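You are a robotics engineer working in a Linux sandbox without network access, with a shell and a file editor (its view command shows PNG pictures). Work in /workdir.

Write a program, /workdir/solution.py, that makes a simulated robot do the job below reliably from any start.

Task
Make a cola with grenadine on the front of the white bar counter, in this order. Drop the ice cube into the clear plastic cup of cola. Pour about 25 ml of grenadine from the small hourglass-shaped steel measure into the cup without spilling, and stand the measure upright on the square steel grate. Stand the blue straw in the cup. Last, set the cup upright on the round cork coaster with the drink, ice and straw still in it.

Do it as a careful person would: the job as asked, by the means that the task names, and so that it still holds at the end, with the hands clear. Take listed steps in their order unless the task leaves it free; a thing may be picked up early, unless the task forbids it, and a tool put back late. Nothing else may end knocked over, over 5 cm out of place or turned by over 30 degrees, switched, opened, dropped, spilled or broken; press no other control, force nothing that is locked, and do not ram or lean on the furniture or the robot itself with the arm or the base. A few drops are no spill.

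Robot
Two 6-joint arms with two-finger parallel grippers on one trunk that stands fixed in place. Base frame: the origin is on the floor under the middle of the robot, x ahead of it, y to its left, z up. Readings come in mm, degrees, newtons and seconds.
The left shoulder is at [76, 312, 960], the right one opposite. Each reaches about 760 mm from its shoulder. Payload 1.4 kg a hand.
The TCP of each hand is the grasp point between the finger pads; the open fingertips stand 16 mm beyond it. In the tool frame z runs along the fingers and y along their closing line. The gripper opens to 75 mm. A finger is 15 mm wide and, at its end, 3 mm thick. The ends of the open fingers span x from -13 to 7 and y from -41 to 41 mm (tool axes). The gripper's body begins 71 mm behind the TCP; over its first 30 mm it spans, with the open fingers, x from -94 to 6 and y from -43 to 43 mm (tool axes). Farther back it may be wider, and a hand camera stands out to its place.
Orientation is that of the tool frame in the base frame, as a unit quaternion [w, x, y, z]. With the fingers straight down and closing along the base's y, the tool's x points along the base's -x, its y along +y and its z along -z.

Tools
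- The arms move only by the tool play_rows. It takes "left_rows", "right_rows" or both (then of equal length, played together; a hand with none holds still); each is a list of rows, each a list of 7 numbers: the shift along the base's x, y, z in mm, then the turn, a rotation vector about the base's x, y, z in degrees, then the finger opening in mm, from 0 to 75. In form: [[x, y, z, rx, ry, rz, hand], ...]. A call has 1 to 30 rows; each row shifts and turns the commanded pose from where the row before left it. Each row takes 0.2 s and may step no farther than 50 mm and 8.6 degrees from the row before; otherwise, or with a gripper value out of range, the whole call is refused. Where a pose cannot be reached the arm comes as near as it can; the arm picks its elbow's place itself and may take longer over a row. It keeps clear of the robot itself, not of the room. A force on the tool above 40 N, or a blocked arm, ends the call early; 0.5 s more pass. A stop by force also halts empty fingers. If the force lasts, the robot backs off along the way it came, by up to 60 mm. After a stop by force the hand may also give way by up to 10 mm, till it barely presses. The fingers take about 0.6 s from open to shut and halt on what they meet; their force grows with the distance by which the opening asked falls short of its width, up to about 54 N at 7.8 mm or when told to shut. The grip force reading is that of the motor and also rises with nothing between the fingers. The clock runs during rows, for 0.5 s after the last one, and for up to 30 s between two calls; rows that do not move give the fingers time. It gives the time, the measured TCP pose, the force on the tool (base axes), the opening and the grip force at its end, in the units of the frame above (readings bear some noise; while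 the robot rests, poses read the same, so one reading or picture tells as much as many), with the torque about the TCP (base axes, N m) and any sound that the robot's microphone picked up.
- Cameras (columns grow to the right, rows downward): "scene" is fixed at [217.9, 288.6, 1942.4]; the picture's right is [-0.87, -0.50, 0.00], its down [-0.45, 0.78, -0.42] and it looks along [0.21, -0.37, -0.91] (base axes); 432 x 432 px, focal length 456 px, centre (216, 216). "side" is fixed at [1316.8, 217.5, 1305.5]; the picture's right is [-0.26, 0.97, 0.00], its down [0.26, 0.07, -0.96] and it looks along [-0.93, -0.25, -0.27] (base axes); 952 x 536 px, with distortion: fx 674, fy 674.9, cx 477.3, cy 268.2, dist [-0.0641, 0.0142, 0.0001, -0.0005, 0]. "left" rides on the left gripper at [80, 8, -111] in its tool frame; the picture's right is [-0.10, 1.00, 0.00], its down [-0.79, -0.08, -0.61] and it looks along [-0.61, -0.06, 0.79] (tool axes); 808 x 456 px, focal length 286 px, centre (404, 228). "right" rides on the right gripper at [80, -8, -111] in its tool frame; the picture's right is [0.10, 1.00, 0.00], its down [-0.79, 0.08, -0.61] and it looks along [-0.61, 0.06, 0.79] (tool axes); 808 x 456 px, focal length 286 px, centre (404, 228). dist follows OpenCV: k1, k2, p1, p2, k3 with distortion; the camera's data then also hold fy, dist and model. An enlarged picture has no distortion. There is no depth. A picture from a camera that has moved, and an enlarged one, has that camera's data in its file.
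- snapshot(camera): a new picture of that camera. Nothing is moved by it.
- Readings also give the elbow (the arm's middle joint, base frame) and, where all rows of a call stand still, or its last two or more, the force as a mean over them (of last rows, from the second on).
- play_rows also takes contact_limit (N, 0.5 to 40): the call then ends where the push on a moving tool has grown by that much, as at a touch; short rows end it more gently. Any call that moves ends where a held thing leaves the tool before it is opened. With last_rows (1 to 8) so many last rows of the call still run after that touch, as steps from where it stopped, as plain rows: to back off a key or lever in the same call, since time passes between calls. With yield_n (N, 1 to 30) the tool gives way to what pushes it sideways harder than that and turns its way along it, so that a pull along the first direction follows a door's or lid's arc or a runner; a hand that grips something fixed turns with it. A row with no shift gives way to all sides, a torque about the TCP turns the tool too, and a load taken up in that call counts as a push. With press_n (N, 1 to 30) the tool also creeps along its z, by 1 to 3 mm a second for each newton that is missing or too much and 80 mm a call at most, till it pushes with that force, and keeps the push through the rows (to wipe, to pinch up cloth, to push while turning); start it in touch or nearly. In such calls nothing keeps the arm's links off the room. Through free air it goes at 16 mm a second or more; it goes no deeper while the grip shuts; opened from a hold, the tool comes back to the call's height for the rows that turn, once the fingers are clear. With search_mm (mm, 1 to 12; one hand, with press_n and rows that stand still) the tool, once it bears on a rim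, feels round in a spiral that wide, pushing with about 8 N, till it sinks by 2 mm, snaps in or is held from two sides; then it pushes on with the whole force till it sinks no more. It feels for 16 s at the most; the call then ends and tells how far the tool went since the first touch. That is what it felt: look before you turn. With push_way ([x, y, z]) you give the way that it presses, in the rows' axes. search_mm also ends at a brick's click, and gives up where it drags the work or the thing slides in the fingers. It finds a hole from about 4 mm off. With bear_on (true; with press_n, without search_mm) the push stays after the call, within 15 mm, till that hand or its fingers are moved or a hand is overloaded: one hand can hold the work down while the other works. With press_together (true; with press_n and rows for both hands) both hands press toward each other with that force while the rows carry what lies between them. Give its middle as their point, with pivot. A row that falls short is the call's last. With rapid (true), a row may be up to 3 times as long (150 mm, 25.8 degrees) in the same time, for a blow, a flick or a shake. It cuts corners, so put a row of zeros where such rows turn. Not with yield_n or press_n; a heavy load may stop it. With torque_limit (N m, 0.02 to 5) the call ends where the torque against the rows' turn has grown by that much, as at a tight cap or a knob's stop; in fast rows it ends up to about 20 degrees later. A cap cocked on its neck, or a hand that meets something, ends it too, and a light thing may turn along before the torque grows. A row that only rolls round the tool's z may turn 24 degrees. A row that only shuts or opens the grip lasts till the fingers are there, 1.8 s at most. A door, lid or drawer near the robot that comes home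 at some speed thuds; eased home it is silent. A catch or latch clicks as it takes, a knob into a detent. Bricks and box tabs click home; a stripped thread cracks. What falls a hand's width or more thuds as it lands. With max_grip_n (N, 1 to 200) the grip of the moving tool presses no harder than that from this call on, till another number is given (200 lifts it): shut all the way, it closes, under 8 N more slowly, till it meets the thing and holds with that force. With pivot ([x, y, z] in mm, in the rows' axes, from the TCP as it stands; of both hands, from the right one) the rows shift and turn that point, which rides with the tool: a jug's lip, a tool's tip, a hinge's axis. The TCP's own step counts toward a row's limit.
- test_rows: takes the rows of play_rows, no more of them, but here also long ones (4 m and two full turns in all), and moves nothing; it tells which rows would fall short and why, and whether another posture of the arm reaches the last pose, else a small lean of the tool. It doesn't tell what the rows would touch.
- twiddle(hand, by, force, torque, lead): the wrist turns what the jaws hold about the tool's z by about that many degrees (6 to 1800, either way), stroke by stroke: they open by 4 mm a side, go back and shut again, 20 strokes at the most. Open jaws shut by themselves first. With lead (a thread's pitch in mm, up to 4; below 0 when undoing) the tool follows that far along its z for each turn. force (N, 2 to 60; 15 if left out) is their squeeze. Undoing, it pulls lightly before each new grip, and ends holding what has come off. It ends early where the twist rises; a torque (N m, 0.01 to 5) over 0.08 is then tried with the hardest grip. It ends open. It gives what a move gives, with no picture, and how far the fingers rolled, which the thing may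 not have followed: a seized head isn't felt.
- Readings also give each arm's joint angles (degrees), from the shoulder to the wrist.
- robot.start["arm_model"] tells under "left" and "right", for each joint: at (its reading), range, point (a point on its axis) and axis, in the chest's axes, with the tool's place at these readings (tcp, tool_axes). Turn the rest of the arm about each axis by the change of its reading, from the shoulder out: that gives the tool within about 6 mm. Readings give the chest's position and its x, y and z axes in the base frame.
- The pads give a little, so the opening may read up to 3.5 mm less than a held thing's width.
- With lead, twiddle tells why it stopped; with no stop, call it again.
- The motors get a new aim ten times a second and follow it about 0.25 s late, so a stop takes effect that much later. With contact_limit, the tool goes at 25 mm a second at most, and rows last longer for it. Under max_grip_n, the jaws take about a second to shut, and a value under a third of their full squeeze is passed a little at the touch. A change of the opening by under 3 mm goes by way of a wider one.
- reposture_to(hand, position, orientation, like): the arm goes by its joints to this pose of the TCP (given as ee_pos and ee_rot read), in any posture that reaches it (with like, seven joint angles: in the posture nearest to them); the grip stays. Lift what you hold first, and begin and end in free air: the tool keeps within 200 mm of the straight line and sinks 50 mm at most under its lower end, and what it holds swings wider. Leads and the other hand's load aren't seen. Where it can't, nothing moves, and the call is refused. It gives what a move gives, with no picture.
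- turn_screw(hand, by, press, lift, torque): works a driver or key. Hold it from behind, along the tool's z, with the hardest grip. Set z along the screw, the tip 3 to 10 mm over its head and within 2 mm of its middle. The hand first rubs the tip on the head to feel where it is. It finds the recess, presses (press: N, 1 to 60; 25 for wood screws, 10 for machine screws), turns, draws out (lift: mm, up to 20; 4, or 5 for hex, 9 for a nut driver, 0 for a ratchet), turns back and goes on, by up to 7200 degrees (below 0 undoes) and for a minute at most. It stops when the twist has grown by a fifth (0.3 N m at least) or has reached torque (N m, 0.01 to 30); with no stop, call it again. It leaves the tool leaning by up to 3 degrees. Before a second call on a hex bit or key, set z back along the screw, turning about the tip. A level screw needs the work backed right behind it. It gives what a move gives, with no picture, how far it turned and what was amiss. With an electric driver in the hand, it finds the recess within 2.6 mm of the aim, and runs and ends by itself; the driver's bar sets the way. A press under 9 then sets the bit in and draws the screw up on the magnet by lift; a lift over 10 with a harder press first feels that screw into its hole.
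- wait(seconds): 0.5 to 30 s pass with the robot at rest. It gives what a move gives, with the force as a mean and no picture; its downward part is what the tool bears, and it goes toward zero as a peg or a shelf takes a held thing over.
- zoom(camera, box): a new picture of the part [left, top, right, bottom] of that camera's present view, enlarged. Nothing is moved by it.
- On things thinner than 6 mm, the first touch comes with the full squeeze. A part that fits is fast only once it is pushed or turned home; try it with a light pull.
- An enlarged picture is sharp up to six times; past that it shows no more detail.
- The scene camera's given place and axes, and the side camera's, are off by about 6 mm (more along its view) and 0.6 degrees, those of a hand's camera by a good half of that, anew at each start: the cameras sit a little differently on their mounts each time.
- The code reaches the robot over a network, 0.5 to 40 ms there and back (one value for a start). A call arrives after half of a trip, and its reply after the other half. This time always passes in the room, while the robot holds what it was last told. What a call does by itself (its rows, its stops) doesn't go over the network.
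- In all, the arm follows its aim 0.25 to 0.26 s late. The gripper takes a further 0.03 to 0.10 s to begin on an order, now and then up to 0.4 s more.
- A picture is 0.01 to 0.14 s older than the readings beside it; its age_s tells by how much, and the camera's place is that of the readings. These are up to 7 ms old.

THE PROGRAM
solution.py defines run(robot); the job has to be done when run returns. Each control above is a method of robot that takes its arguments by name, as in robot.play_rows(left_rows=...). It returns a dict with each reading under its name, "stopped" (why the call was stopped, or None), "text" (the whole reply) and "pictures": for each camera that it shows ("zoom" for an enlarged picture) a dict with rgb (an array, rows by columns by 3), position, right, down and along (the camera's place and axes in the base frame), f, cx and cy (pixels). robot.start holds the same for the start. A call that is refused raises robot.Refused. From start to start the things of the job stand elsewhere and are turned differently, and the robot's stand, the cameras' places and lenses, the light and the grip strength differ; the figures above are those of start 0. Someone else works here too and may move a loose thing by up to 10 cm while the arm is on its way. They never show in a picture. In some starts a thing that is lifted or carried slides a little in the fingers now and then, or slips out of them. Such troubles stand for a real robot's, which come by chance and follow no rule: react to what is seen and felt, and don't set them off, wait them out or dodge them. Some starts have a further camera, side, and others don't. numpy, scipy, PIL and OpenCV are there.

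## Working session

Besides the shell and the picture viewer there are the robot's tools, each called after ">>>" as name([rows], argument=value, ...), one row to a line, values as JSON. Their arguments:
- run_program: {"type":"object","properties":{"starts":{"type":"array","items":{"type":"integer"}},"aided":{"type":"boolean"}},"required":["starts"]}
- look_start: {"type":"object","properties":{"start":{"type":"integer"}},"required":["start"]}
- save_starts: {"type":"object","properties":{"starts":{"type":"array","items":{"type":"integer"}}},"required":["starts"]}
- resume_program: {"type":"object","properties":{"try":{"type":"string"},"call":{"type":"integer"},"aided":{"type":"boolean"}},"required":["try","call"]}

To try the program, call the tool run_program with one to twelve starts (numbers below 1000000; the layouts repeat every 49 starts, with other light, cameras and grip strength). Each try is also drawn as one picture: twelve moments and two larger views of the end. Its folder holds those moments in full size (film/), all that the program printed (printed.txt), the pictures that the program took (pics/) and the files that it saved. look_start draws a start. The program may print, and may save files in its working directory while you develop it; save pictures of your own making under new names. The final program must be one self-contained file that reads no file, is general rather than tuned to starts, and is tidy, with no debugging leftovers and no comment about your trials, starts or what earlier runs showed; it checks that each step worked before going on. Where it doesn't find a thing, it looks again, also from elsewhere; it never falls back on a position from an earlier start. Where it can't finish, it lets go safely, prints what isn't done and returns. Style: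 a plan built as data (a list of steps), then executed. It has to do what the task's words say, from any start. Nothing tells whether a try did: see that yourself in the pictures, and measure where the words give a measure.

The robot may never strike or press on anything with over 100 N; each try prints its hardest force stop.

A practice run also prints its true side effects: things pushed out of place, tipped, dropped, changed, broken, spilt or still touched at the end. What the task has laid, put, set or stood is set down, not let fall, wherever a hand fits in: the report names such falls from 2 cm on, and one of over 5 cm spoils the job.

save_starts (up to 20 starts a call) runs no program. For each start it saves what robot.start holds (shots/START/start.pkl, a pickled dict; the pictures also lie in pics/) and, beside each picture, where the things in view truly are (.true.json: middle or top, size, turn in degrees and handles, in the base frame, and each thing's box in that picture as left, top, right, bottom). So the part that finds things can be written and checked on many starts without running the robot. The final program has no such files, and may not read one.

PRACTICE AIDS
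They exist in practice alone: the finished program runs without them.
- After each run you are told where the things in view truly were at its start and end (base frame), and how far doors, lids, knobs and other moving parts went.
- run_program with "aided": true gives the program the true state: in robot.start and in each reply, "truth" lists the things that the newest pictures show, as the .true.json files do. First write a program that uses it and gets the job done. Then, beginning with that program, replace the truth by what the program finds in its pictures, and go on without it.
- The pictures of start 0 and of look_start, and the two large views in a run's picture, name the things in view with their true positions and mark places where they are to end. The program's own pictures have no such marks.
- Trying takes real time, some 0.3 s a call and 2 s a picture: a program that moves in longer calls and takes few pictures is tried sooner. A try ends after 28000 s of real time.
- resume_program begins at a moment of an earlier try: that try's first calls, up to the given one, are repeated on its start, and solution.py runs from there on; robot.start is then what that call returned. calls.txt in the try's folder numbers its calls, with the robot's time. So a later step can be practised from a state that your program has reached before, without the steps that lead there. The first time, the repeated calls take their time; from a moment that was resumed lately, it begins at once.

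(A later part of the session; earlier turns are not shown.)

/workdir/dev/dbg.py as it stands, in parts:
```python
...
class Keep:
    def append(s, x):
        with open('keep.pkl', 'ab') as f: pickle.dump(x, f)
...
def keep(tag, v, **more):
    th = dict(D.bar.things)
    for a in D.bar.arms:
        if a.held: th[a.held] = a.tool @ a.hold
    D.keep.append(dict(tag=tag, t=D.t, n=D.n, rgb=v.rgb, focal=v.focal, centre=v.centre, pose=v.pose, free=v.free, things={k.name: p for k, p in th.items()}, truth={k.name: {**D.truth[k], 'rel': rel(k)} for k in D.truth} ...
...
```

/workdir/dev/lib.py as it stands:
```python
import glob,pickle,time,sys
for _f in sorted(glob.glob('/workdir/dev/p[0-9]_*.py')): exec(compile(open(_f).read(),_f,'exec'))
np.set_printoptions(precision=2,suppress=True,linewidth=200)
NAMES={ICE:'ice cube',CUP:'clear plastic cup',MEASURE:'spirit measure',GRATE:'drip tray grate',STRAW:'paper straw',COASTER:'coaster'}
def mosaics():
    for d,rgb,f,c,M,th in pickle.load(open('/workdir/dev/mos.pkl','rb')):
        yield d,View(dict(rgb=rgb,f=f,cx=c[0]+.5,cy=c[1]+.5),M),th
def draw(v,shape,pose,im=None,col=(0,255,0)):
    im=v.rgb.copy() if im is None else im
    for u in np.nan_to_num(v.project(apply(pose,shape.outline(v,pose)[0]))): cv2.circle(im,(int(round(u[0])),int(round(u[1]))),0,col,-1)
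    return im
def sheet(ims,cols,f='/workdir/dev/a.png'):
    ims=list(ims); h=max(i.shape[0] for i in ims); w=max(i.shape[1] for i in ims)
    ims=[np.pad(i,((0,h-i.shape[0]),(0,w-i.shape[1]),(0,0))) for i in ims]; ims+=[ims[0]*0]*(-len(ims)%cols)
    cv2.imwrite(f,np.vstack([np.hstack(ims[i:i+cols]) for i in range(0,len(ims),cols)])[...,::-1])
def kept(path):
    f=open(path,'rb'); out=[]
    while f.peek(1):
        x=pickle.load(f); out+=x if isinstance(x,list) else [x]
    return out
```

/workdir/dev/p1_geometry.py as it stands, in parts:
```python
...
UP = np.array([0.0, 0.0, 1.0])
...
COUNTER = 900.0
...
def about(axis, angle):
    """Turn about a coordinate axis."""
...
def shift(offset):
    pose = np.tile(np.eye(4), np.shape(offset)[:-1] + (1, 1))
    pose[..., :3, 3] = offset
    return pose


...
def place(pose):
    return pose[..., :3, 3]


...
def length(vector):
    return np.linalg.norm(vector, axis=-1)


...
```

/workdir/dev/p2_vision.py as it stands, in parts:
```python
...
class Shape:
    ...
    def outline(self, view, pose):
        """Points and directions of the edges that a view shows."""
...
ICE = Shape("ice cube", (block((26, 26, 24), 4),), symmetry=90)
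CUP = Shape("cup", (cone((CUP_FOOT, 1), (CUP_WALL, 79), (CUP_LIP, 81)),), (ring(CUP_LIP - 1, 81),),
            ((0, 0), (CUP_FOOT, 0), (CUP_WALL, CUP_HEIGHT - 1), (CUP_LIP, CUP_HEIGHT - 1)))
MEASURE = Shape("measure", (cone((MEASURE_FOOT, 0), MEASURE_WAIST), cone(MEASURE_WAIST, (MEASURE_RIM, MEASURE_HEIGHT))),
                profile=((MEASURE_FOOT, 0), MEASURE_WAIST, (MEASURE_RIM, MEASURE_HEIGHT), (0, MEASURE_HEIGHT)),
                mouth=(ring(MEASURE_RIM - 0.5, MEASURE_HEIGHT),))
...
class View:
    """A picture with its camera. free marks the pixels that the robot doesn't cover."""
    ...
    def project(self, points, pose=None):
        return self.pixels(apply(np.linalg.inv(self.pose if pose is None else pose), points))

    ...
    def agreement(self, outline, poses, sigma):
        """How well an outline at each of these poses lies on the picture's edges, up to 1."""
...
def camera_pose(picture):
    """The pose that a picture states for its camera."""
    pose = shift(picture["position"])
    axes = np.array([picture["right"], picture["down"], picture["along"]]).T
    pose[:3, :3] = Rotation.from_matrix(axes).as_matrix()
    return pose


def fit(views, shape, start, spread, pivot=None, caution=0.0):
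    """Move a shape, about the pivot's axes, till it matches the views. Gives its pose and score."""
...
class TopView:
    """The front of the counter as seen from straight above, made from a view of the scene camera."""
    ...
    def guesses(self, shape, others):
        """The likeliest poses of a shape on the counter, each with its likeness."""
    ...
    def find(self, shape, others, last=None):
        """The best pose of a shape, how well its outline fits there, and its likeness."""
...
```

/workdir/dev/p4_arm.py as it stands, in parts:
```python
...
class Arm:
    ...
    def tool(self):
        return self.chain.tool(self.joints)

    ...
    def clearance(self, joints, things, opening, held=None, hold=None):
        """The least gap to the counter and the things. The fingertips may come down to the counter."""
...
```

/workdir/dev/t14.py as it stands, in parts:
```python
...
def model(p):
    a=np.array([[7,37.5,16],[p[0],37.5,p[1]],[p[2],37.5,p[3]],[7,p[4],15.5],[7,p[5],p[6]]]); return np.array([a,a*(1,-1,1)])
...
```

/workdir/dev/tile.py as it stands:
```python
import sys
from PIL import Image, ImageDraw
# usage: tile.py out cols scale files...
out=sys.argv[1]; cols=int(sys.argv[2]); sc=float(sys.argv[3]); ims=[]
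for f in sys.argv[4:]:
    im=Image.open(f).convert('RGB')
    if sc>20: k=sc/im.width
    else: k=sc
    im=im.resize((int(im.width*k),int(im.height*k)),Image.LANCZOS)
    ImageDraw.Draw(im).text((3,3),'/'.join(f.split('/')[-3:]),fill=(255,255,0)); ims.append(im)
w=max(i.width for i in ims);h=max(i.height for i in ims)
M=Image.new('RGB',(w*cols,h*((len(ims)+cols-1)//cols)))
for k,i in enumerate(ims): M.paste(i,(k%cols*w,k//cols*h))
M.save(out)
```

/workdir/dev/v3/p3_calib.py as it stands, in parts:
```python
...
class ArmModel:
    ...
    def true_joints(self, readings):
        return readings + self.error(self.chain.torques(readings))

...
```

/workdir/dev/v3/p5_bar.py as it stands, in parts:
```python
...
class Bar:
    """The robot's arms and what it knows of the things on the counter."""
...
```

```bash
cd /workdir/runs; f=$(grep -l "MOVED cup \[-107" 01[57]_*/log.txt); echo $f; cat $(dirname $f)/printed.txt; grep -B22 -A22 "MOVED cup \[-107" $f | cut -c1-220; ls $(dirname $f)
```

```text
017_start269/log.txt
[125] drawn (array([-110.,    7.,    0.]), {'name': 'ice cube', 'centre': [634.0, 70.0, 912.0], 'size': [26.0, 26.0, 24.0], 'yaw': 92.0, 'tilt': 0, 'foot_top_z': [900.0, 924.0]}) ice cube est-true [0.8 0.7 0. ] tilt 0/0
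[206] pour measure est-true [ 2.5 -0.6  0.4] tilt 67/68 41.1
The drink has risen by about 27 ml.
The drink stands on the coaster.
[406] calls 237 real 1571 cpu 72 MB 482
[13] == raise the arms True real 16
[13] mosaic
[13] find 0.83 coaster est-true [ 5.2 -0.1  0. ] tilt 0/0
[13] find 0.62 cup est-true [ 5.8 -1.1 -0.5] tilt 0/0
[13] find 0.83 measure est-true [ 4.6 -0.5  0. ] tilt 0/0
[13] find 0.68 grate est-true [5.  1.6 0. ] tilt 0/0
[13] find 0.95 straw est-true [ 5.8 -2.6 -0.5] tilt 90/90
[13] find 0.76 ice cube est-true [ 4.4 -1.5  0. ] tilt 0/0
[13] == find the things True real 17
[87] == calibrate the arms True real 146
[87] cal left [ 0.4 -0.6 -0.3  0.3  1.5 -0.9] [ 0.3  0.6  1.6  0.8 -4.3 -4.7] chi [2.2 2.3 1.4 1.8 1.1]
[87] cal right [ 0.1 -0.4 -0.2  0.7 -0.2  3. ] [ 3.1  0.2  1.3  1.3 -4.3 -2.6] chi [0.9 1.3 1.8 1.5 1.6]
[87] CHECKPOINT 3 call 38
[87] fit scene 0.70 [-0.2 -0.3  0.   0.   0.   0. ] cup est-true [ 0.5  0.2 -0.5] tilt 0/0 pic [1]
[87] level 14.75 pic 2
[87] draw left
[101] sight 0.63 chi 1.8 [ 0.5  0.3 -0. ]
[101] fit scene 0.13 [-5.3 -8.7 -0.   0.   0.  -2.5] ice cube est-true [-4.  -8.2 -0. ] tilt 0/0 pic [3]
[101] fit hand 0.68 [ 0.3  1.6  0.   0.   0.  -0.4] ice cube est-true [1.7 2.1 0. ] tilt 0/0 pic [4]
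[108] settle [ 1.4  1.6 -1.6] -> [0.6 1.6 1.2] 3
[113]   MOVED ice cube [-110.    7.    0.] tilt 0 hands [39, 856] call 48
[113]   MOVED cup [-107.  -10.    0.] tilt 0 hands [148, 890] call 48
[113] draw tool [628.5  63.3 932.6] ice [633.6  73.4 912. ]
[116] draw tool [628.6  63.6 960.8] ice [633.6  73.4 912. ]
[125] mosaic
[125] find 0.78 coaster est-true [1.  0.1 0. ] tilt 0/0
[125] find 0.58 cup est-true [ 1.7  0.6 -0.5] tilt 0/0
[125] find 0.81 measure est-true [1.5 1.  0. ] tilt 0/0
[125] find 0.71 grate est-true [2.2 0.4 0. ] tilt 0/0
[125] find 0.94 straw est-true [ 1.6  0.9 -0.5] tilt 90/90
[125] find 0.76 ice cube est-true [0.8 0.7 0. ] tilt 0/0
[125] drawn (array([-110.,    7.,    0.]), {'name': 'ice cube', 'centre': [634.0, 70.0, 912.0], 'size': [26.0, 26.0, 24.0], 'yaw': 92.0, 'tilt': 0, 'foot_top_z': [900.0, 924.0]}) ice cube est-true [0.8 0.7 0. ] tilt 0/0
[125] fit scene 0.87 [0.2 0.  0.  0.  0.  0. ] coaster est-true [1.2 0.1 0. ] tilt 0/0 pic [8]
[125] fit scene 0.65 [-0.3  0.2  0.   0.   0.   0. ] cup est-true [ 1.4  0.8 -0.5] tilt 0/0 pic [9]
[125] fit scene 0.80 [-0.2 -0.   0.   0.   0.   0. ] measure est-true [1.4 1.  0. ] tilt 0/0 pic [10]
[125] fit scene 0.53 [-0.6  0.3  0.   0.   0.   0.1] grate est-true [1.6 0.7 0. ] tilt 0/0 pic [11]
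[125] fit scene 0.94 [0.2 0.  0.  0.  0.  0.2] straw est-true [ 1.9  0.9 -0.5] tilt 90/90 pic [12]
[125] fit scene 0.85 [ 0.1  0.3  0.   0.   0.  -1.3] ice cube est-true [0.8 0.9 0. ] tilt 0/0 pic [13]
[125] pick ice cube left pitch 40 [-6.1  0.  18.6]
[135] sight 0.42 chi 3.3 [ 1.  -1.2 -0.6]
[135] fit scene 0.04 [  7.5 -24.6   0.    0.    0.   -5.2] ice cube est-true [  8.7 -24.4   0. ] tilt 0/0 pic [14]
[135] fit hand 0.49 [-3.9  0.   0.   0.   0.   3. ] ice cube est-true [-2.7  0.2  0. ] tilt 0/0 pic [15]
[141] sight 0.39 chi 3.0 [ 0.2 -0.6  0. ]
[141] fit scene 0.01 [31.9  9.   0.   0.   0.  -7.9] ice cube est-true [32.3  9.4  0. ] tilt 0/0 pic [16]
calls.txt
d001_fit.jpg
d002_drink.jpg
d003_fit.jpg
d004_fit.jpg
d005_side_draw.jpg
d006_side_draw.jpg
d007_mosaic.jpg
d008_fit.jpg
d009_fit.jpg
d010_fit.jpg
d011_fit.jpg
d012_fit.jpg
d013_fit.jpg
d014_fit.jpg
d015_fit.jpg
d016_fit.jpg
d017_fit.jpg
d018_side_pre.jpg
d019_side_held.jpg
d020_fit.jpg
d021_fit.jpg
d022_fit.jpg
d023_drink.jpg
d024_side_cup.jpg
d025_fit.jpg
d026_fit.jpg
d027_fit.jpg
d028_fit.jpg
d029_fit.jpg
d030_fit.jpg
d031_fit.jpg
d032_fit.jpg
d033_fit.jpg
d034_side_pre.jpg
d035_fit.jpg
d036_side_held.jpg
d037_fit.jpg
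d038_fit.jpg
d039_fit.jpg
d040_side_pour.jpg
d041_pour.jpg
d042_fit.jpg
d043_drink.jpg
d044_side_cup.jpg
d045_side_release.jpg
d046_fit.jpg
d047_fit.jpg
d048_fit.jpg
d049_fit.jpg
d050_fit.jpg
d051_fit.jpg
d052_fit.jpg
d053_fit.jpg
d054_fit.jpg
d055_side_pre.jpg
d056_fit.jpg
d057_side_held.jpg
d058_fit.jpg
d059_fit.jpg
d060_fit.jpg
d061_side_release.jpg
d062_fit.jpg
d063_fit.jpg
d064_fit.jpg
d065_fit.jpg
d066_fit.jpg
d067_fit.jpg
d068_fit.jpg
d069_fit.jpg
d070_fit.jpg
d071_side_pre.jpg
d072_side_held.jpg
d073_fit.jpg
d074_fit.jpg
d075_side_release.jpg
d076_fit.jpg
d077_drink.jpg
d078_side_cup.jpg
d079_fit.jpg
d080_fit.jpg
d081_fit.jpg
d082_fit.jpg
d083_fit.jpg
d084_fit.jpg
d085_side_pre.jpg
d086_fit.jpg
d087_side_held.jpg
d088_fit.jpg
d089_fit.jpg
d090_fit.jpg
d091_side_release.jpg
d092_fit.jpg
d093_side_cup.jpg
d094_fit.jpg
d095_drink.jpg
film
film.png
keep.pkl
log.txt
moves.pkl
pics
printed.txt
solution.py
state_3.pkl
state_4.pkl
state_5.pkl
state_6.pkl
state_7.pkl
state_8.pkl
state_bring_cup_coaster.pkl
state_bring_ice_cup.pkl
state_bring_measure_cup.pkl
state_bring_measure_grate.pkl
state_bring_straw_cup.pkl
```

```bash
cd /workdir/dev; rm -f a.png; python tile.py a.png 2 800 ../runs/017_start269/d004*.jpg ../runs/017_start269/d005*.jpg ../runs/017_start269/d006*.jpg; sed -n 40,52p ../runs/017_start269/calls.txt | cut -c1-200; python - <<'E'
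from lib import *
K=kept('../runs/017_start269/keep.pkl')
for k in K[:6]:
    print(k['tag'],k['t'],{n:(t['centre']) for n,t in k['truth'].items()}, place(k['tool']) if 'tool' in k else '', k.get('tool',np.eye(4))[:3,:3].round(2).tolist())
E
```

```text
40 96.0 s play_rows
41 101.0 s play_rows
42 101.0 s zoom
43 102.0 s zoom
44 105.3 s play_rows
45 106.0 s play_rows
46 106.8 s play_rows
47 107.5 s play_rows
48 113.3 s play_rows
49 113.3 s zoom
50 115.5 s play_rows
51 115.5 s zoom
52 120.2 s play_rows
scene 86.7 {'ice cube': [744.0, 63.0, 912.0], 'cup': [641.0, 174.0, 941.0], 'measure': [648.0, -11.0, 944.0], 'grate': [640.0, -393.0, 907.0], 'straw': [580.0, 320.0, 904.0], 'coaster': [545.0, -84.0, 903.0]}  [[1.0, 0.0, 0.0], [0.0, 1.0, 0.0], [0.0, 0.0, 1.0]]
hand 101.0 {'ice cube': [744.0, 63.0, 912.0], 'cup': [641.0, 174.0, 941.0], 'measure': [648.0, -12.0, 944.0], 'grate': [640.0, -393.0, 907.0], 'straw': [580.0, 320.0, 904.0], 'coaster': [545.0, -84.0, 903.0]} [741.04  63.77 951.94] [[0.6, 0.42, 0.68], [0.8, -0.32, -0.51], [0.0, 0.85, -0.53]]
scene 101.0 {'ice cube': [744.0, 63.0, 912.0], 'cup': [641.0, 174.0, 941.0], 'measure': [648.0, -12.0, 944.0], 'grate': [640.0, -393.0, 907.0], 'straw': [580.0, 320.0, 904.0], 'coaster': [545.0, -84.0, 903.0]}  [[1.0, 0.0, 0.0], [0.0, 1.0, 0.0], [0.0, 0.0, 1.0]]
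side_draw 113.3 {'ice cube': [634.0, 70.0, 912.0], 'cup': [534.0, 164.0, 941.0], 'measure': [647.0, -11.0, 944.0], 'grate': [640.0, -393.0, 907.0], 'straw': [580.0, 320.0, 904.0], 'coaster': [545.0, -84.0, 903.0]}  [[1.0, 0.0, 0.0], [0.0, 1.0, 0.0], [0.0, 0.0, 1.0]]
side_draw 115.5 {'ice cube': [634.0, 70.0, 912.0], 'cup': [534.0, 164.0, 941.0], 'measure': [647.0, -11.0, 944.0], 'grate': [640.0, -393.0, 907.0], 'straw': [580.0, 320.0, 904.0], 'coaster': [545.0, -84.0, 903.0]}  [[1.0, 0.0, 0.0], [0.0, 1.0, 0.0], [0.0, 0.0, 1.0]]
mosaic 124.7 {'ice cube': [634.0, 70.0, 912.0], 'cup': [534.0, 164.0, 941.0], 'measure': [647.0, -11.0, 944.0], 'grate': [640.0, -393.0, 907.0], 'straw': [580.0, 320.0, 904.0], 'coaster': [545.0, -84.0, 903.0]}  [[1.0, 0.0, 0.0], [0.0, 1.0, 0.0], [0.0, 0.0, 1.0]]
```

View /workdir/dev/a.png

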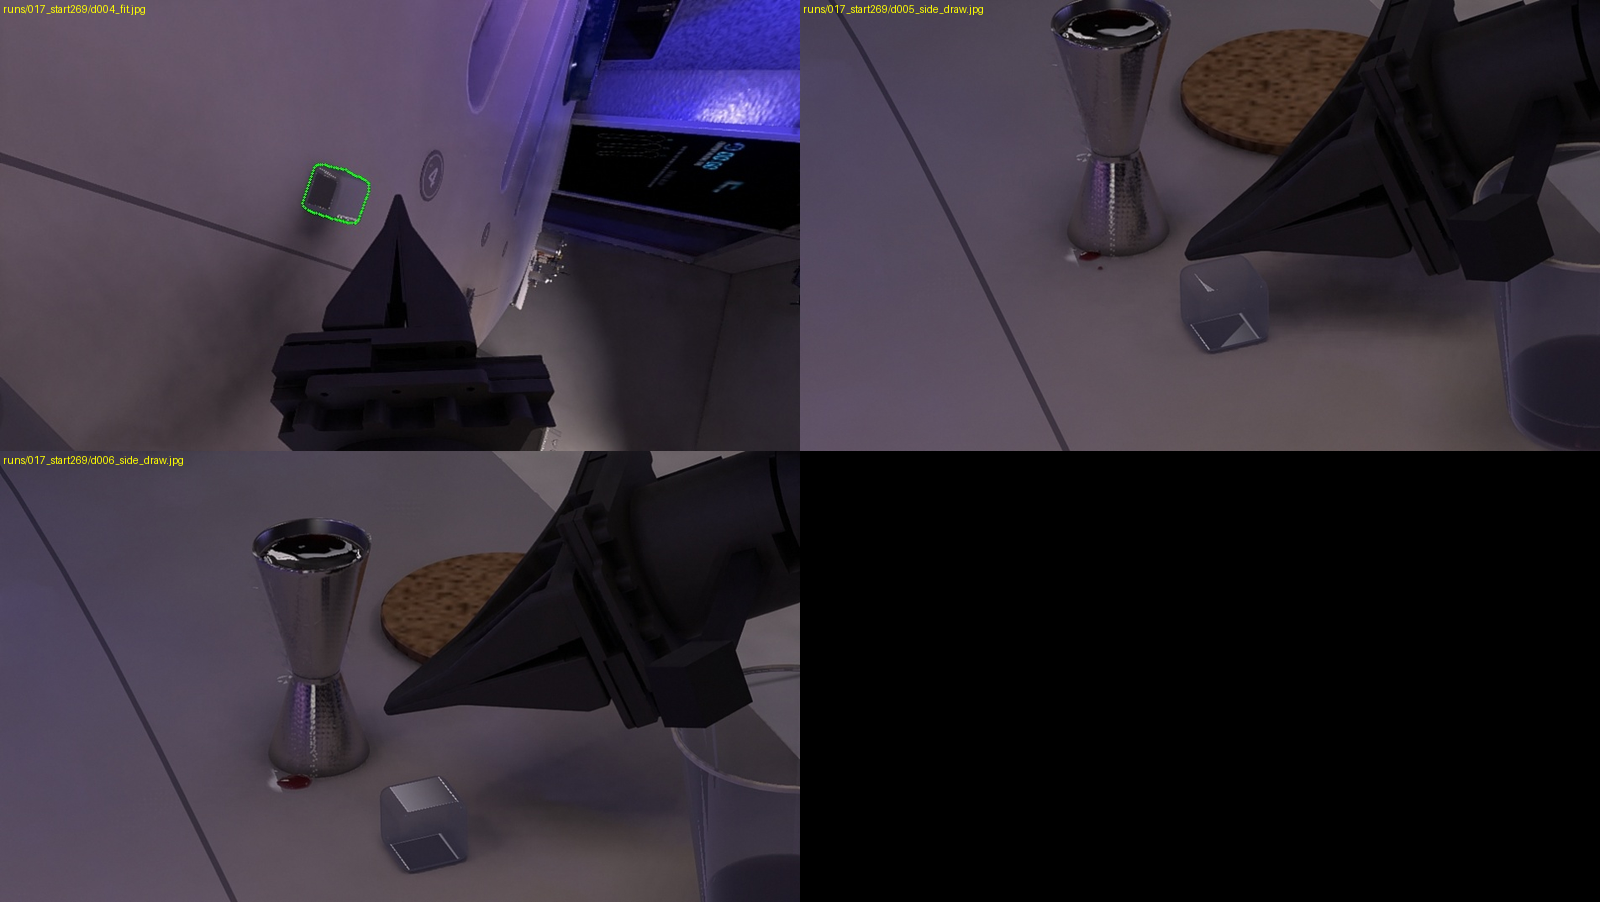

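```bash
cd /workdir/dev; cat > st.py <<'E'
from lib import *
import io
class Upk(pickle.Unpickler):
    def persistent_load(s, k): return None if k == 'robot' else globals()[k]
def state(path): return Upk(open(path,'rb')).load()[0]
E
cat > t39.py <<'E'
from st import *
b=state('../runs/017_start269/state_3.pkl'); arm=b.arms[0]
M=pickle.load(open('../runs/017_start269/moves.pkl','rb'))
ms=[m for m in M if 95<m['t']<121 and m['side']=='left']
for m in ms:
    q=arm.model.true_joints(m['goal']); 
    print('t',m['t'],len(q))
    for j in q[::2]:
        print('  ',place(arm.chain.tool(j)), {k.name: round(float(arm.clearance(j,{k:p},0)),1) for k,p in b.things.items() if k in (CUP,MEASURE)})
E
python t39.py
```

```text
t 96.0 22
   [ 243.58  611.58 1079.92] {'cup': 79.7, 'measure': 79.7}
   [ 265.39  613.05 1082.38] {'cup': 80.0, 'measure': 80.0}
   [ 299.55  612.79 1085.41] {'cup': 80.3, 'measure': 80.3}
   [ 335.19  609.25 1087.66] {'cup': 80.3, 'measure': 80.3}
   [ 372.    602.07 1089.14] {'cup': 80.2, 'measure': 80.2}
   [ 409.59  590.94 1089.84] {'cup': 79.9, 'measure': 79.9}
   [ 447.5   575.57 1089.78] {'cup': 79.3, 'measure': 79.3}
   [ 485.22  555.74 1088.96] {'cup': 78.6, 'measure': 78.6}
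   [ 522.2   531.31 1087.41] {'cup': 77.6, 'measure': 77.6}
   [ 557.83  502.18 1085.12] {'cup': 76.4, 'measure': 76.4}
   [ 580.52  480.16 1083.2 ] {'cup': 75.5, 'measure': 75.5}
t 101.0 22
   [ 586.04  474.33 1082.67] {'cup': 75.2, 'measure': 75.2}
   [ 607.35  449.73 1080.36] {'cup': 74.2, 'measure': 74.2}
   [ 636.8   409.1  1076.31] {'cup': 72.5, 'measure': 72.5}
   [ 662.61  364.2  1071.59] {'cup': 70.6, 'measure': 70.6}
   [ 684.17  315.37 1066.2 ] {'cup': 68.6, 'measure': 68.6}
   [ 700.85  263.06 1060.18] {'cup': 66.3, 'measure': 66.3}
   [ 712.11  207.81 1053.53] {'cup': 63.9, 'measure': 63.9}
   [ 717.46  150.23 1046.27] {'cup': 61.3, 'measure': 61.3}
   [ 716.47   91.04 1038.42] {'cup': 57.9, 'measure': 58.6}
   [729.85  68.4  995.38] {'cup': 25.7, 'measure': 23.7}
   [740.83  64.62 955.98] {'cup': 11.9, 'measure': 5.9}
t 105.3 5
   [740.99  63.68 951.74] {'cup': 13.9, 'measure': 5.6}
   [743.59  65.42 950.54] {'cup': 18.0, 'measure': 4.9}
   [744.08  66.49 950.13] {'cup': 17.5, 'measure': 4.0}
t 106.0 1
   [744.08  66.49 950.13] {'cup': 17.5, 'measure': 4.0}
t 106.8 1
   [744.08  66.49 950.13] {'cup': 17.5, 'measure': 4.0}
t 107.5 1
   [744.08  66.49 950.13] {'cup': 17.5, 'measure': 4.0}
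t 113.3 26
   [744.77  67.98 950.18] {'cup': 16.3, 'measure': 5.3}
   [745.76  67.14 940.96] {'cup': 10.0, 'measure': 6.8}
   [746.95  65.99 927.1 ] {'cup': 2.4, 'measure': 0.3}
   [745.25  64.95 916.22] {'cup': -6.4, 'measure': 0.8}
   [732.72  64.4  916.47] {'cup': -7.3, 'measure': 0.4}
   [718.33  64.79 916.37] {'cup': -14.6, 'measure': 0.9}
   [703.05  65.61 916.12] {'cup': -6.5, 'measure': 1.5}
   [689.71  65.32 916.26] {'cup': -2.0, 'measure': 12.9}
   [675.55  65.65 916.19] {'cup': -6.4, 'measure': 13.8}
   [661.06  66.2  916.04] {'cup': -7.0, 'measure': 13.7}
   [647.44  65.98 916.16] {'cup': -15.6, 'measure': 13.8}
   [633.36  66.3  916.1 ] {'cup': -3.2, 'measure': 13.8}
   [623.73  66.81 915.94] {'cup': 6.2, 'measure': 13.6}
t 115.5 8
   [627.91  63.06 933.33] {'cup': 7.5, 'measure': 25.3}
   [627.95  63.04 941.32] {'cup': 12.5, 'measure': 33.3}
   [627.95  63.04 953.31] {'cup': 22.0, 'measure': 43.2}
   [627.9   63.06 961.32] {'cup': 29.0, 'measure': 41.4}
t 120.2 20
   [628.05  63.33 965.91] {'cup': 33.1, 'measure': 40.3}
   [ 628.02   63.34 1008.46] {'cup': 60.1, 'measure': 40.7}
   [ 636.62  121.68 1015.83] {'cup': 28.7, 'measure': 74.3}
   [ 638.47  180.96 1021.01] {'cup': 35.7, 'measure': 75.3}
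   [ 633.57  238.27 1026.  ] {'cup': 38.8, 'measure': 76.3}
   [ 622.45  292.87 1030.81] {'cup': 74.7, 'measure': 77.1}
   [ 605.72  344.11 1035.48] {'cup': 77.9, 'measure': 77.9}
   [ 584.06  391.44 1040.02] {'cup': 78.5, 'measure': 78.5}
   [ 558.15  434.47 1044.44] {'cup': 79.1, 'measure': 79.1}
   [ 538.89  460.6  1047.33] {'cup': 79.4, 'measure': 79.4}
```

```bash
cd /workdir/dev; grep -E "ice cube|SETBACK|draw" ../runs/017_start261/log.txt | cut -c1-170 | head -50; ls -la mos.pkl; python - <<'E'
from lib import *
print([d for d,v,th in mosaics()])
d,v,th=next(mosaics()); print(th, v.rgb.shape)
E
ls ../runs/017_start261/pics | head -20; ls ../shots | tr '\n' ' '
```

```text
[13] find 0.59 ice cube est-true [  97.7 -608.5    0. ] tilt 0/0
[80] draw right
[86] fit scene 0.01 [ 9.  -7.9  0.   0.   0.  12.2] ice cube est-true [  96.  -621.7    0. ] tilt 0/0 pic [3]
[86] fit hand 0.24 [ -4.2   1.7  -0.    0.    0.  -27. ] ice cube est-true [  82.8 -612.1   -0. ] tilt 0/0 pic [4]
[90] fit scene 0.53 [-1.4  0.1  0.   0.   0.  -4.4] ice cube est-true [  85.6 -613.7    0. ] tilt 0/0 pic [5]
[107] draw tool [ 682.5 -387.   924.3] ice [697.7 160.7 912. ]
[109] draw tool [ 682.4 -386.7  953.8] ice [697.7 160.7 912. ]
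[114] find 0.60 ice cube est-true [  87.1 -614.3    0. ] tilt 0/0
[114] drawn (array([0., 0., 0.]), {'name': 'ice cube', 'centre': [695.0, 161.0, 912.0], 'size': [26.0, 26.0, 24.0], 'yaw': 125.0, 'tilt': 0, 'foot_top_z': [900.0, 924.0]}
[114] draw right
[124] fit scene 0.01 [20.8 -8.5  0.   0.   0.  26.3] ice cube est-true [ 107.9 -622.8    0. ] tilt 0/0 pic [9]
[124] fit hand 0.24 [ -2.5  -1.7   0.    0.    0.  -21.9] ice cube est-true [  84.6 -616.     0. ] tilt 0/0 pic [10]
[128] fit scene 0.55 [-1.7  0.7  0.   0.   0.  -9. ] ice cube est-true [  85.4 -613.6    0. ] tilt 0/0 pic [11]
[143] draw tool [ 683.7 -389.3  926.8] ice [697.7 160.7 912. ]
[146] draw tool [ 684.6 -389.5  958.2] ice [697.7 160.7 912. ]
[150] find 0.59 ice cube est-true [  87.1 -614.2    0. ] tilt 0/0
[150] drawn (array([0., 0., 0.]), {'name': 'ice cube', 'centre': [695.0, 161.0, 912.0], 'size': [26.0, 26.0, 24.0], 'yaw': 125.0, 'tilt': 0, 'foot_top_z': [900.0, 924.0]}
[150] draw right
[160] fit scene 0.01 [  7.5  -7.8   0.    0.    0.  -11.7] ice cube est-true [  94.8 -622.5    0. ] tilt 0/0 pic [15]
[160] fit hand 0.23 [  0.    0.3   0.    0.    0.  -15.7] ice cube est-true [  87.3 -614.4    0. ] tilt 0/0 pic [16]
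[164] fit scene 0.54 [-1.6  0.6  0.   0.   0.  -7.8] ice cube est-true [  85.7 -614.1    0. ] tilt 0/0 pic [17]
[176] draw tool [ 662.  -477.4  923.6] ice [697.7 160.7 912. ]
[178] draw tool [ 660.8 -477.3  955.1] ice [697.7 160.7 912. ]
[184] find 0.59 ice cube est-true [  87.4 -614.7    0. ] tilt 0/0
[184] drawn (array([0., 0., 0.]), {'name': 'ice cube', 'centre': [695.0, 161.0, 912.0], 'size': [26.0, 26.0, 24.0], 'yaw': 125.0, 'tilt': 0, 'foot_top_z': [900.0, 924.0]}
[184] fit scene 0.53 [-1.6  0.5  0.   0.   0.  -7.5] ice cube est-true [  85.8 -614.2    0. ] tilt 0/0 pic [26]
[184] SETBACK no hand can pick up the ice cube from here
[184] find 0.60 ice cube est-true [  87.2 -614.3    0. ] tilt 0/0
[184] draw right
[199] fit scene 0.01 [19.9 -4.8  0.   0.   0.   4.6] ice cube est-true [ 107.3 -619.6    0. ] tilt 0/0 pic [28]
[199] fit hand 0.24 [ -2.5   0.9   0.    0.    0.  -15.8] ice cube est-true [  84.9 -613.9    0. ] tilt 0/0 pic [29]
[202] fit scene 0.54 [-1.5  0.3 -0.   0.   0.  -5.8] ice cube est-true [  85.9 -614.5   -0. ] tilt 0/0 pic [30]
[212] draw tool [ 663.3 -478.1  918.6] ice [697.7 160.7 912. ]
[214] draw tool [ 664.3 -478.4  951.4] ice [697.7 160.7 912. ]
[220] find 0.58 ice cube est-true [ 1.3 -0.8  0. ] tilt 0/0
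[220] drawn (array([0., 0., 0.]), {'name': 'ice cube', 'centre': [695.0, 161.0, 912.0], 'size': [26.0, 26.0, 24.0], 'yaw': 125.0, 'tilt': 0, 'foot_top_z': [900.0, 924.0]}
[220] draw left
[230] fit scene 0.75 [-0.7 -0.   0.   0.   0.  -0.7] ice cube est-true [ 0.7 -0.9  0. ] tilt 0/0 pic [34]
[230] fit hand 0.32 [-0.3 -0.7  0.   0.   0.  -2.5] ice cube est-true [ 0.4 -1.6  0. ] tilt 0/0 pic [35]
[238]   MOVED ice cube [-103.   46.    0.] tilt 0 hands [41, 913] call 149
[238] draw tool [603.3 206.5 935.8] ice [594.  206.7 912. ]
[240] draw tool [602.9 206.2 967.2] ice [594.  206.7 912. ]
[245] find 0.59 ice cube est-true [ 189.9 -661.3    0. ] tilt 0/0
[245] drawn (array([-103.,   46.,    0.]), {'name': 'ice cube', 'centre': [592.0, 207.0, 912.0], 'size': [26.0, 26.0, 24.0], 'yaw': 128.0, 'tilt': 0, 'foot_top_z': [900.0
[245] draw right
[255] fit scene 0.08 [ 8.4 -7.6  0.   0.   0.  15.6] ice cube est-true [ 197.8 -669.2    0. ] tilt 0/0 pic [39]
[255] fit hand 0.23 [ -3.3  -0.    0.    0.    0.  -20. ] ice cube est-true [ 186.1 -661.7    0. ] tilt 0/0 pic [40]
[259] fit scene 0.53 [-0.7 -0.7  0.   0.   0.   1.2] ice cube est-true [ 188.7 -662.4    0. ] tilt 0/0 pic [41]
[269] draw tool [ 663.2 -479.   918.5] ice [594.  206.7 912. ]
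[271] draw tool [ 663.3 -479.   949.6] ice [594.  206.7 912. ]
-rw-r--r-- 1 agent agent 131043762 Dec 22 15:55 mos.pkl
['../runs/007_start7', '../runs/007_start8', '../runs/008_start100', '../runs/008_start101', '../runs/008_start102', '../runs/008_start103', '../runs/008_start104', '../runs/008_start105', '../runs/008_start106', '../runs/008_start107', '../runs/008_start108', '../runs/008_start109', '../runs/008_start110', '../runs/008_start111', '../runs/009_start113', '../runs/009_start114', '../runs/009_start116', '../runs/009_start122', '../runs/009_start127', '../runs/009_start131', '../runs/009_start132', '../runs/009_start135', '../runs/009_start137', '../runs/009_start139', '../runs/009_start142', '../runs/009_start143']
{'ice cube': {'name': 'ice cube', 'centre': [613.0, 181.0, 912.0], 'size': [26.0, 26.0, 24.0], 'yaw': -135.0, 'tilt': 0, 'foot_top_z': [900.0, 924.0]}, 'clear plastic cup': {'name': 'clear plastic cup', 'centre': [590.0, -22.0, 941.0], 'size': [82.0, 80.0, 82.0], 'yaw': -71.0, 'tilt': 0, 'foot_top_z': [900.0, 982.0]}, 'spirit measure': {'name': 'spirit measure', 'centre': [686.0, -172.0, 944.0], 'size': [44.0, 42.0, 88.0], 'yaw': -163.0, 'tilt': 0, 'foot_top_z': [900.0, 988.0]}, 'drip tray grate': {'name': 'drip tray grate', 'centre': [494.0, -305.0, 907.0], 'size': [136.0, 136.0, 14.0], 'yaw': -85.0, 'tilt': 0, 'foot_top_z': [900.0, 914.0]}, 'paper straw': {'name': 'paper straw', 'centre': [430.0, 270.0, 904.0], 'size': [7.0, 7.0, 150.0], 'yaw': -90.0, 'tilt': 90, 'foot_top_z': [900.0, 907.0]}, 'cup lane': {'name': 'cup lane', 'top': [590.0, -22.0, 904.0], 'size': [39.0, 39.0], 'yaw': -71.0}, 'coaster': {'name': 'coaster', 'centre': [467.0, -119.0, 903.0], 'size': [100.0, 100.0, 6.0], 'yaw': 92.0, 'tilt': 0, 'foot_top_z': [900.0, 906.0]}} (1296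, 1296, 3)
000_left.json
000_left.png
000_right.json
000_right.png
000_scene.json
000_scene.png
000_side.json
000_side.png
007_zoom.json
007_zoom.png
008_zoom.json
008_zoom.png
009_zoom.json
009_zoom.png
010_zoom.json
010_zoom.png
011_zoom.json
011_zoom.png
012_zoom.json
012_zoom.png
0 1 10 11 12 13 14 15 16 17 18 19 2 20 21 22 23 24 25 26 27 28 29 3 30 31 32 33 34 35 36 37 38 39 4 40 41 42 43 44 45 46 47 48 49 5 50 51 52 53 54 55 56 57 58 59 6 7 8 9 
```

```bash
cd /workdir/dev; cat ../runs/017_start261/pics/007_zoom.json; echo; cat > t40.py <<'E'
from st import *
import json,os
out=[]
for d in sorted(glob.glob('../runs/01[457]_*')):
    if not os.path.exists(d+'/keep.pkl'): continue
    try: K=kept(d+'/keep.pkl')
    except Exception as e: print(d,e); continue
    fs=sorted(glob.glob(d+'/pics/*_zoom.png'))[:9]
    if len(fs)<9 or not K: print(d,'few'); continue
    T=[cv2.imread(f)[...,::-1] for f in fs]; j=json.load(open(fs[0][:-3]+'json'))
    rgb=np.vstack([np.hstack(T[i:i+3]) for i in (0,3,6)])
    th={NAMES[s]:K[0]['truth'][s.name] for s in NAMES}
    out.append((d,rgb,j['f'],np.array([j['cx'],j['cy']])-.5,camera_pose(j),th))
pickle.dump(out,open('mos2.pkl','wb')); print(len(out))
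E
python t40.py
```

```text
{"position": [154.3, -264.2, 2264.4], "right": [0.4722, -0.8815, 0.0], "down": [-0.8379, -0.4488, -0.3107], "along": [0.2739, 0.1467, -0.9505], "f": 1751.7, "cx": 648.0, "cy": 648.0, "age_s": 0.032}
24
```

```bash
cd /workdir/dev; rm -f a.png; cat >> lib.py <<'E'
def mosaics2():
    for d,rgb,f,c,M,th in pickle.load(open('/workdir/dev/mos2.pkl','rb')):
        yield d,View(dict(rgb=rgb,f=f,cx=c[0]+.5,cy=c[1]+.5),M),th
def true_things(th):
    return {s: shift((*th[n]['centre'][:2],COUNTER))@about(Z,th[n]['yaw']) for s,n in NAMES.items()}
E
cat > t41.py <<'E'
from lib import *
rows=[]; ims=[]
for d,v,th in itertools.chain(mosaics(),mosaics2()):
    top=TopView(v); tt=true_things(th); others={}
    for s in Bar.SEARCH_ORDER[:-1]: others[s]=top.find(s,others)[0]
    C=[]
    for pose,lk in top.guesses(ICE,others):
        turned = pose @ about(Z, np.arange(0, 90, 3))
        sc=[v.agreement(ICE.outline(v, one), one[None], 4) for one in turned]
        p,s=fit([v],ICE,turned[np.argmax(sc)],(5,5,0,0,0,15))
        C.append((p,s,lk,length(place(p)-place(tt[ICE]))<25))
    C.sort(key=lambda c:-(c[1]+.5*c[2]))
    print(d[8:],' '.join(f"{'*' if c[3] else ' '}{c[1]:.2f}/{c[2]:.2f}" for c in C),flush=True)
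    rows.append((d,C,others))
    for c in ([c for c in C if c[3]]+[c for c in C if not c[3]])[:2]:
        u=v.project(place(c[0])[None]+12*UP)[0].astype(int); im=cv2.getRectSubPix(v.rgb,(80,80),tuple(map(float,u))).astype(float)
        im=np.clip(im*130/im.mean(),0,255).astype(np.uint8); ims.append(cv2.resize(im,(120,120)))
pickle.dump(rows,open('icec.pkl','wb')); sheet(ims,12)
E
time python t41.py
```

```text
007_start7 *0.72/1.35  0.55/0.93  0.58/0.86  0.52/0.85  0.54/0.73  0.50/0.76
007_start8 *0.82/1.44  0.55/0.88  0.55/0.83  0.53/0.83  0.53/0.73  0.28/0.72
008_start100 *0.81/1.24  0.53/0.91  0.53/0.79  0.52/0.76  0.45/0.75  0.33/0.67
008_start101 *0.72/1.56  0.45/1.09  0.56/0.84  0.51/0.81  0.37/0.88  0.29/0.80
008_start102  0.69/1.44  0.55/0.89  0.55/0.87  0.47/0.78  0.39/0.61  0.30/0.65
008_start103 *0.90/1.54  0.53/0.91  0.54/0.77  0.54/0.74  0.54/0.73  0.18/0.72
008_start104 *0.74/1.30  0.60/0.85  0.58/0.88  0.43/0.79  0.46/0.66  0.35/0.67
008_start105 *0.84/1.67  0.59/0.80  0.49/0.93  0.51/0.85  0.53/0.71  0.19/0.58
008_start106 *0.77/1.48  0.54/0.95  0.52/0.83  0.53/0.79  0.47/0.73  0.37/0.74
008_start107 *0.81/1.42  0.58/0.79  0.57/0.71  0.49/0.63  0.44/0.72  0.36/0.66
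008_start108 *0.70/1.29  0.57/0.92  0.54/0.82  0.50/0.82  0.37/0.95  0.46/0.71
008_start109 *0.75/1.28  0.53/0.91  0.48/0.88  0.53/0.71  0.48/0.68  0.47/0.69
008_start110 *0.75/1.62  0.56/0.91  0.58/0.80  0.52/0.84  0.34/0.80  0.28/0.67
008_start111 *0.59/1.11  0.55/0.90  0.65/0.63  0.54/0.75  0.24/0.63  0.19/0.56
009_start113 *0.74/0.91  0.56/0.93  0.56/0.86  0.55/0.87  0.49/0.64  0.36/0.64
009_start114 *0.83/1.42  0.59/1.55  0.59/0.82  0.58/0.78  0.52/0.88  0.29/0.73
009_start116 *0.71/1.16  0.59/0.88  0.56/0.86  0.56/0.65  0.45/0.71  0.39/0.50
009_start122 *0.81/1.42  0.57/0.84  0.56/0.83 *0.46/0.91  0.44/0.73  0.30/0.75
009_start127 *0.73/1.28 *0.69/0.73  0.59/0.90  0.56/0.87  0.62/0.75  0.55/0.78
009_start131 *0.87/1.56  0.60/0.84  0.56/0.90  0.41/0.74  0.30/0.82  0.28/0.82
009_start132 *0.85/1.39  0.58/0.89  0.51/0.82 *0.50/0.69  0.41/0.71  0.36/0.55
009_start135 *0.85/1.53 *0.85/0.65  0.58/0.81  0.55/0.83  0.43/0.69  0.25/0.60
009_start137 *0.85/1.48 *0.85/0.73  0.57/0.87  0.63/0.69  0.57/0.78  0.49/0.71
009_start139 *0.82/1.34  0.60/0.87  0.59/0.87  0.45/0.73  0.37/0.75  0.31/0.70
009_start142 *0.82/1.48  0.59/0.87  0.54/0.88  0.57/0.75  0.33/0.75  0.24/0.74
009_start143 *0.81/1.32  0.54/0.85  0.57/0.74  0.50/0.78  0.45/0.70  0.27/0.75
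014_start16 *0.82/1.47  0.54/1.17  0.58/0.93  0.59/0.85  0.58/0.77  0.19/0.77
014_start46 *0.70/1.20  0.58/0.91  0.55/0.85  0.43/0.75  0.42/0.66  0.22/0.68
014_start50 *0.68/1.24  0.56/0.92  0.50/0.82  0.27/1.08  0.33/0.79  0.28/0.77
015_start207 *0.84/1.43  0.57/0.87  0.53/0.88  0.57/0.76  0.42/0.59  0.31/0.60
015_start212 *0.84/1.38  0.54/0.94  0.51/0.97  0.36/1.10  0.44/0.91  0.21/0.98
015_start220 *0.68/0.89  0.57/1.00  0.56/0.82 *0.34/0.91  0.44/0.71  0.44/0.70
015_start226 *0.72/1.31  0.73/1.16  0.55/0.87  0.44/1.02  0.54/0.76  0.40/0.96
015_start227 *0.80/1.72  0.56/0.86  0.52/0.90  0.54/0.86  0.36/0.78  0.32/0.82
015_start229 *0.84/1.47  0.59/0.86  0.56/0.88  0.56/0.72  0.50/0.65  0.33/0.62
015_start230 *0.85/1.51  0.58/0.90  0.59/0.82  0.40/0.78  0.38/0.75  0.31/0.67
015_start234 *0.74/0.94  0.52/0.93  0.55/0.83  0.51/0.78  0.47/0.68  0.28/0.73
015_start235 *0.74/1.30  0.54/0.93  0.52/0.82  0.61/0.64  0.51/0.72  0.40/0.67
015_start237 *0.82/1.49  0.58/0.85  0.56/0.80  0.51/0.72  0.33/0.82  0.34/0.63
015_start242 *0.73/1.27  0.56/0.92  0.52/0.83  0.51/0.84  0.48/0.76  0.41/0.81
017_start247 *0.85/1.42  0.56/0.90  0.51/0.93  0.42/0.96  0.38/0.97  0.27/0.83
017_start250 *0.83/1.53  0.56/0.83  0.52/0.91  0.52/0.76  0.33/0.75  0.26/0.72
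017_start254 *0.76/1.34  0.57/0.88  0.56/0.74  0.47/0.83  0.39/0.70  0.29/0.81
017_start261  0.59/0.86  0.54/0.88  0.45/1.05 *0.49/0.96  0.50/0.84  0.41/0.76
017_start269 *0.76/1.30  0.55/0.85 *0.60/0.73  0.52/0.80  0.50/0.78  0.39/0.79
017_start278 *0.86/1.50  0.56/0.88  0.59/0.73  0.50/0.84  0.43/0.73  0.34/0.65
017_start283 *0.75/0.97  0.50/0.81  0.42/0.72  0.38/0.61  0.29/0.61  0.25/0.51
017_start284 *0.86/1.45  0.61/0.90  0.39/0.89  0.28/1.01  0.29/0.85  0.26/0.86
017_start291 *0.78/1.37 *0.78/0.61  0.54/0.90  0.49/0.82  0.47/0.71  0.27/0.60
017_start293 *0.80/1.59  0.55/0.89  0.55/0.83  0.47/0.73  0.38/0.68 *0.28/0.80
real	2m5.261s
user	2m6.697s
sys	0m3.355s
```

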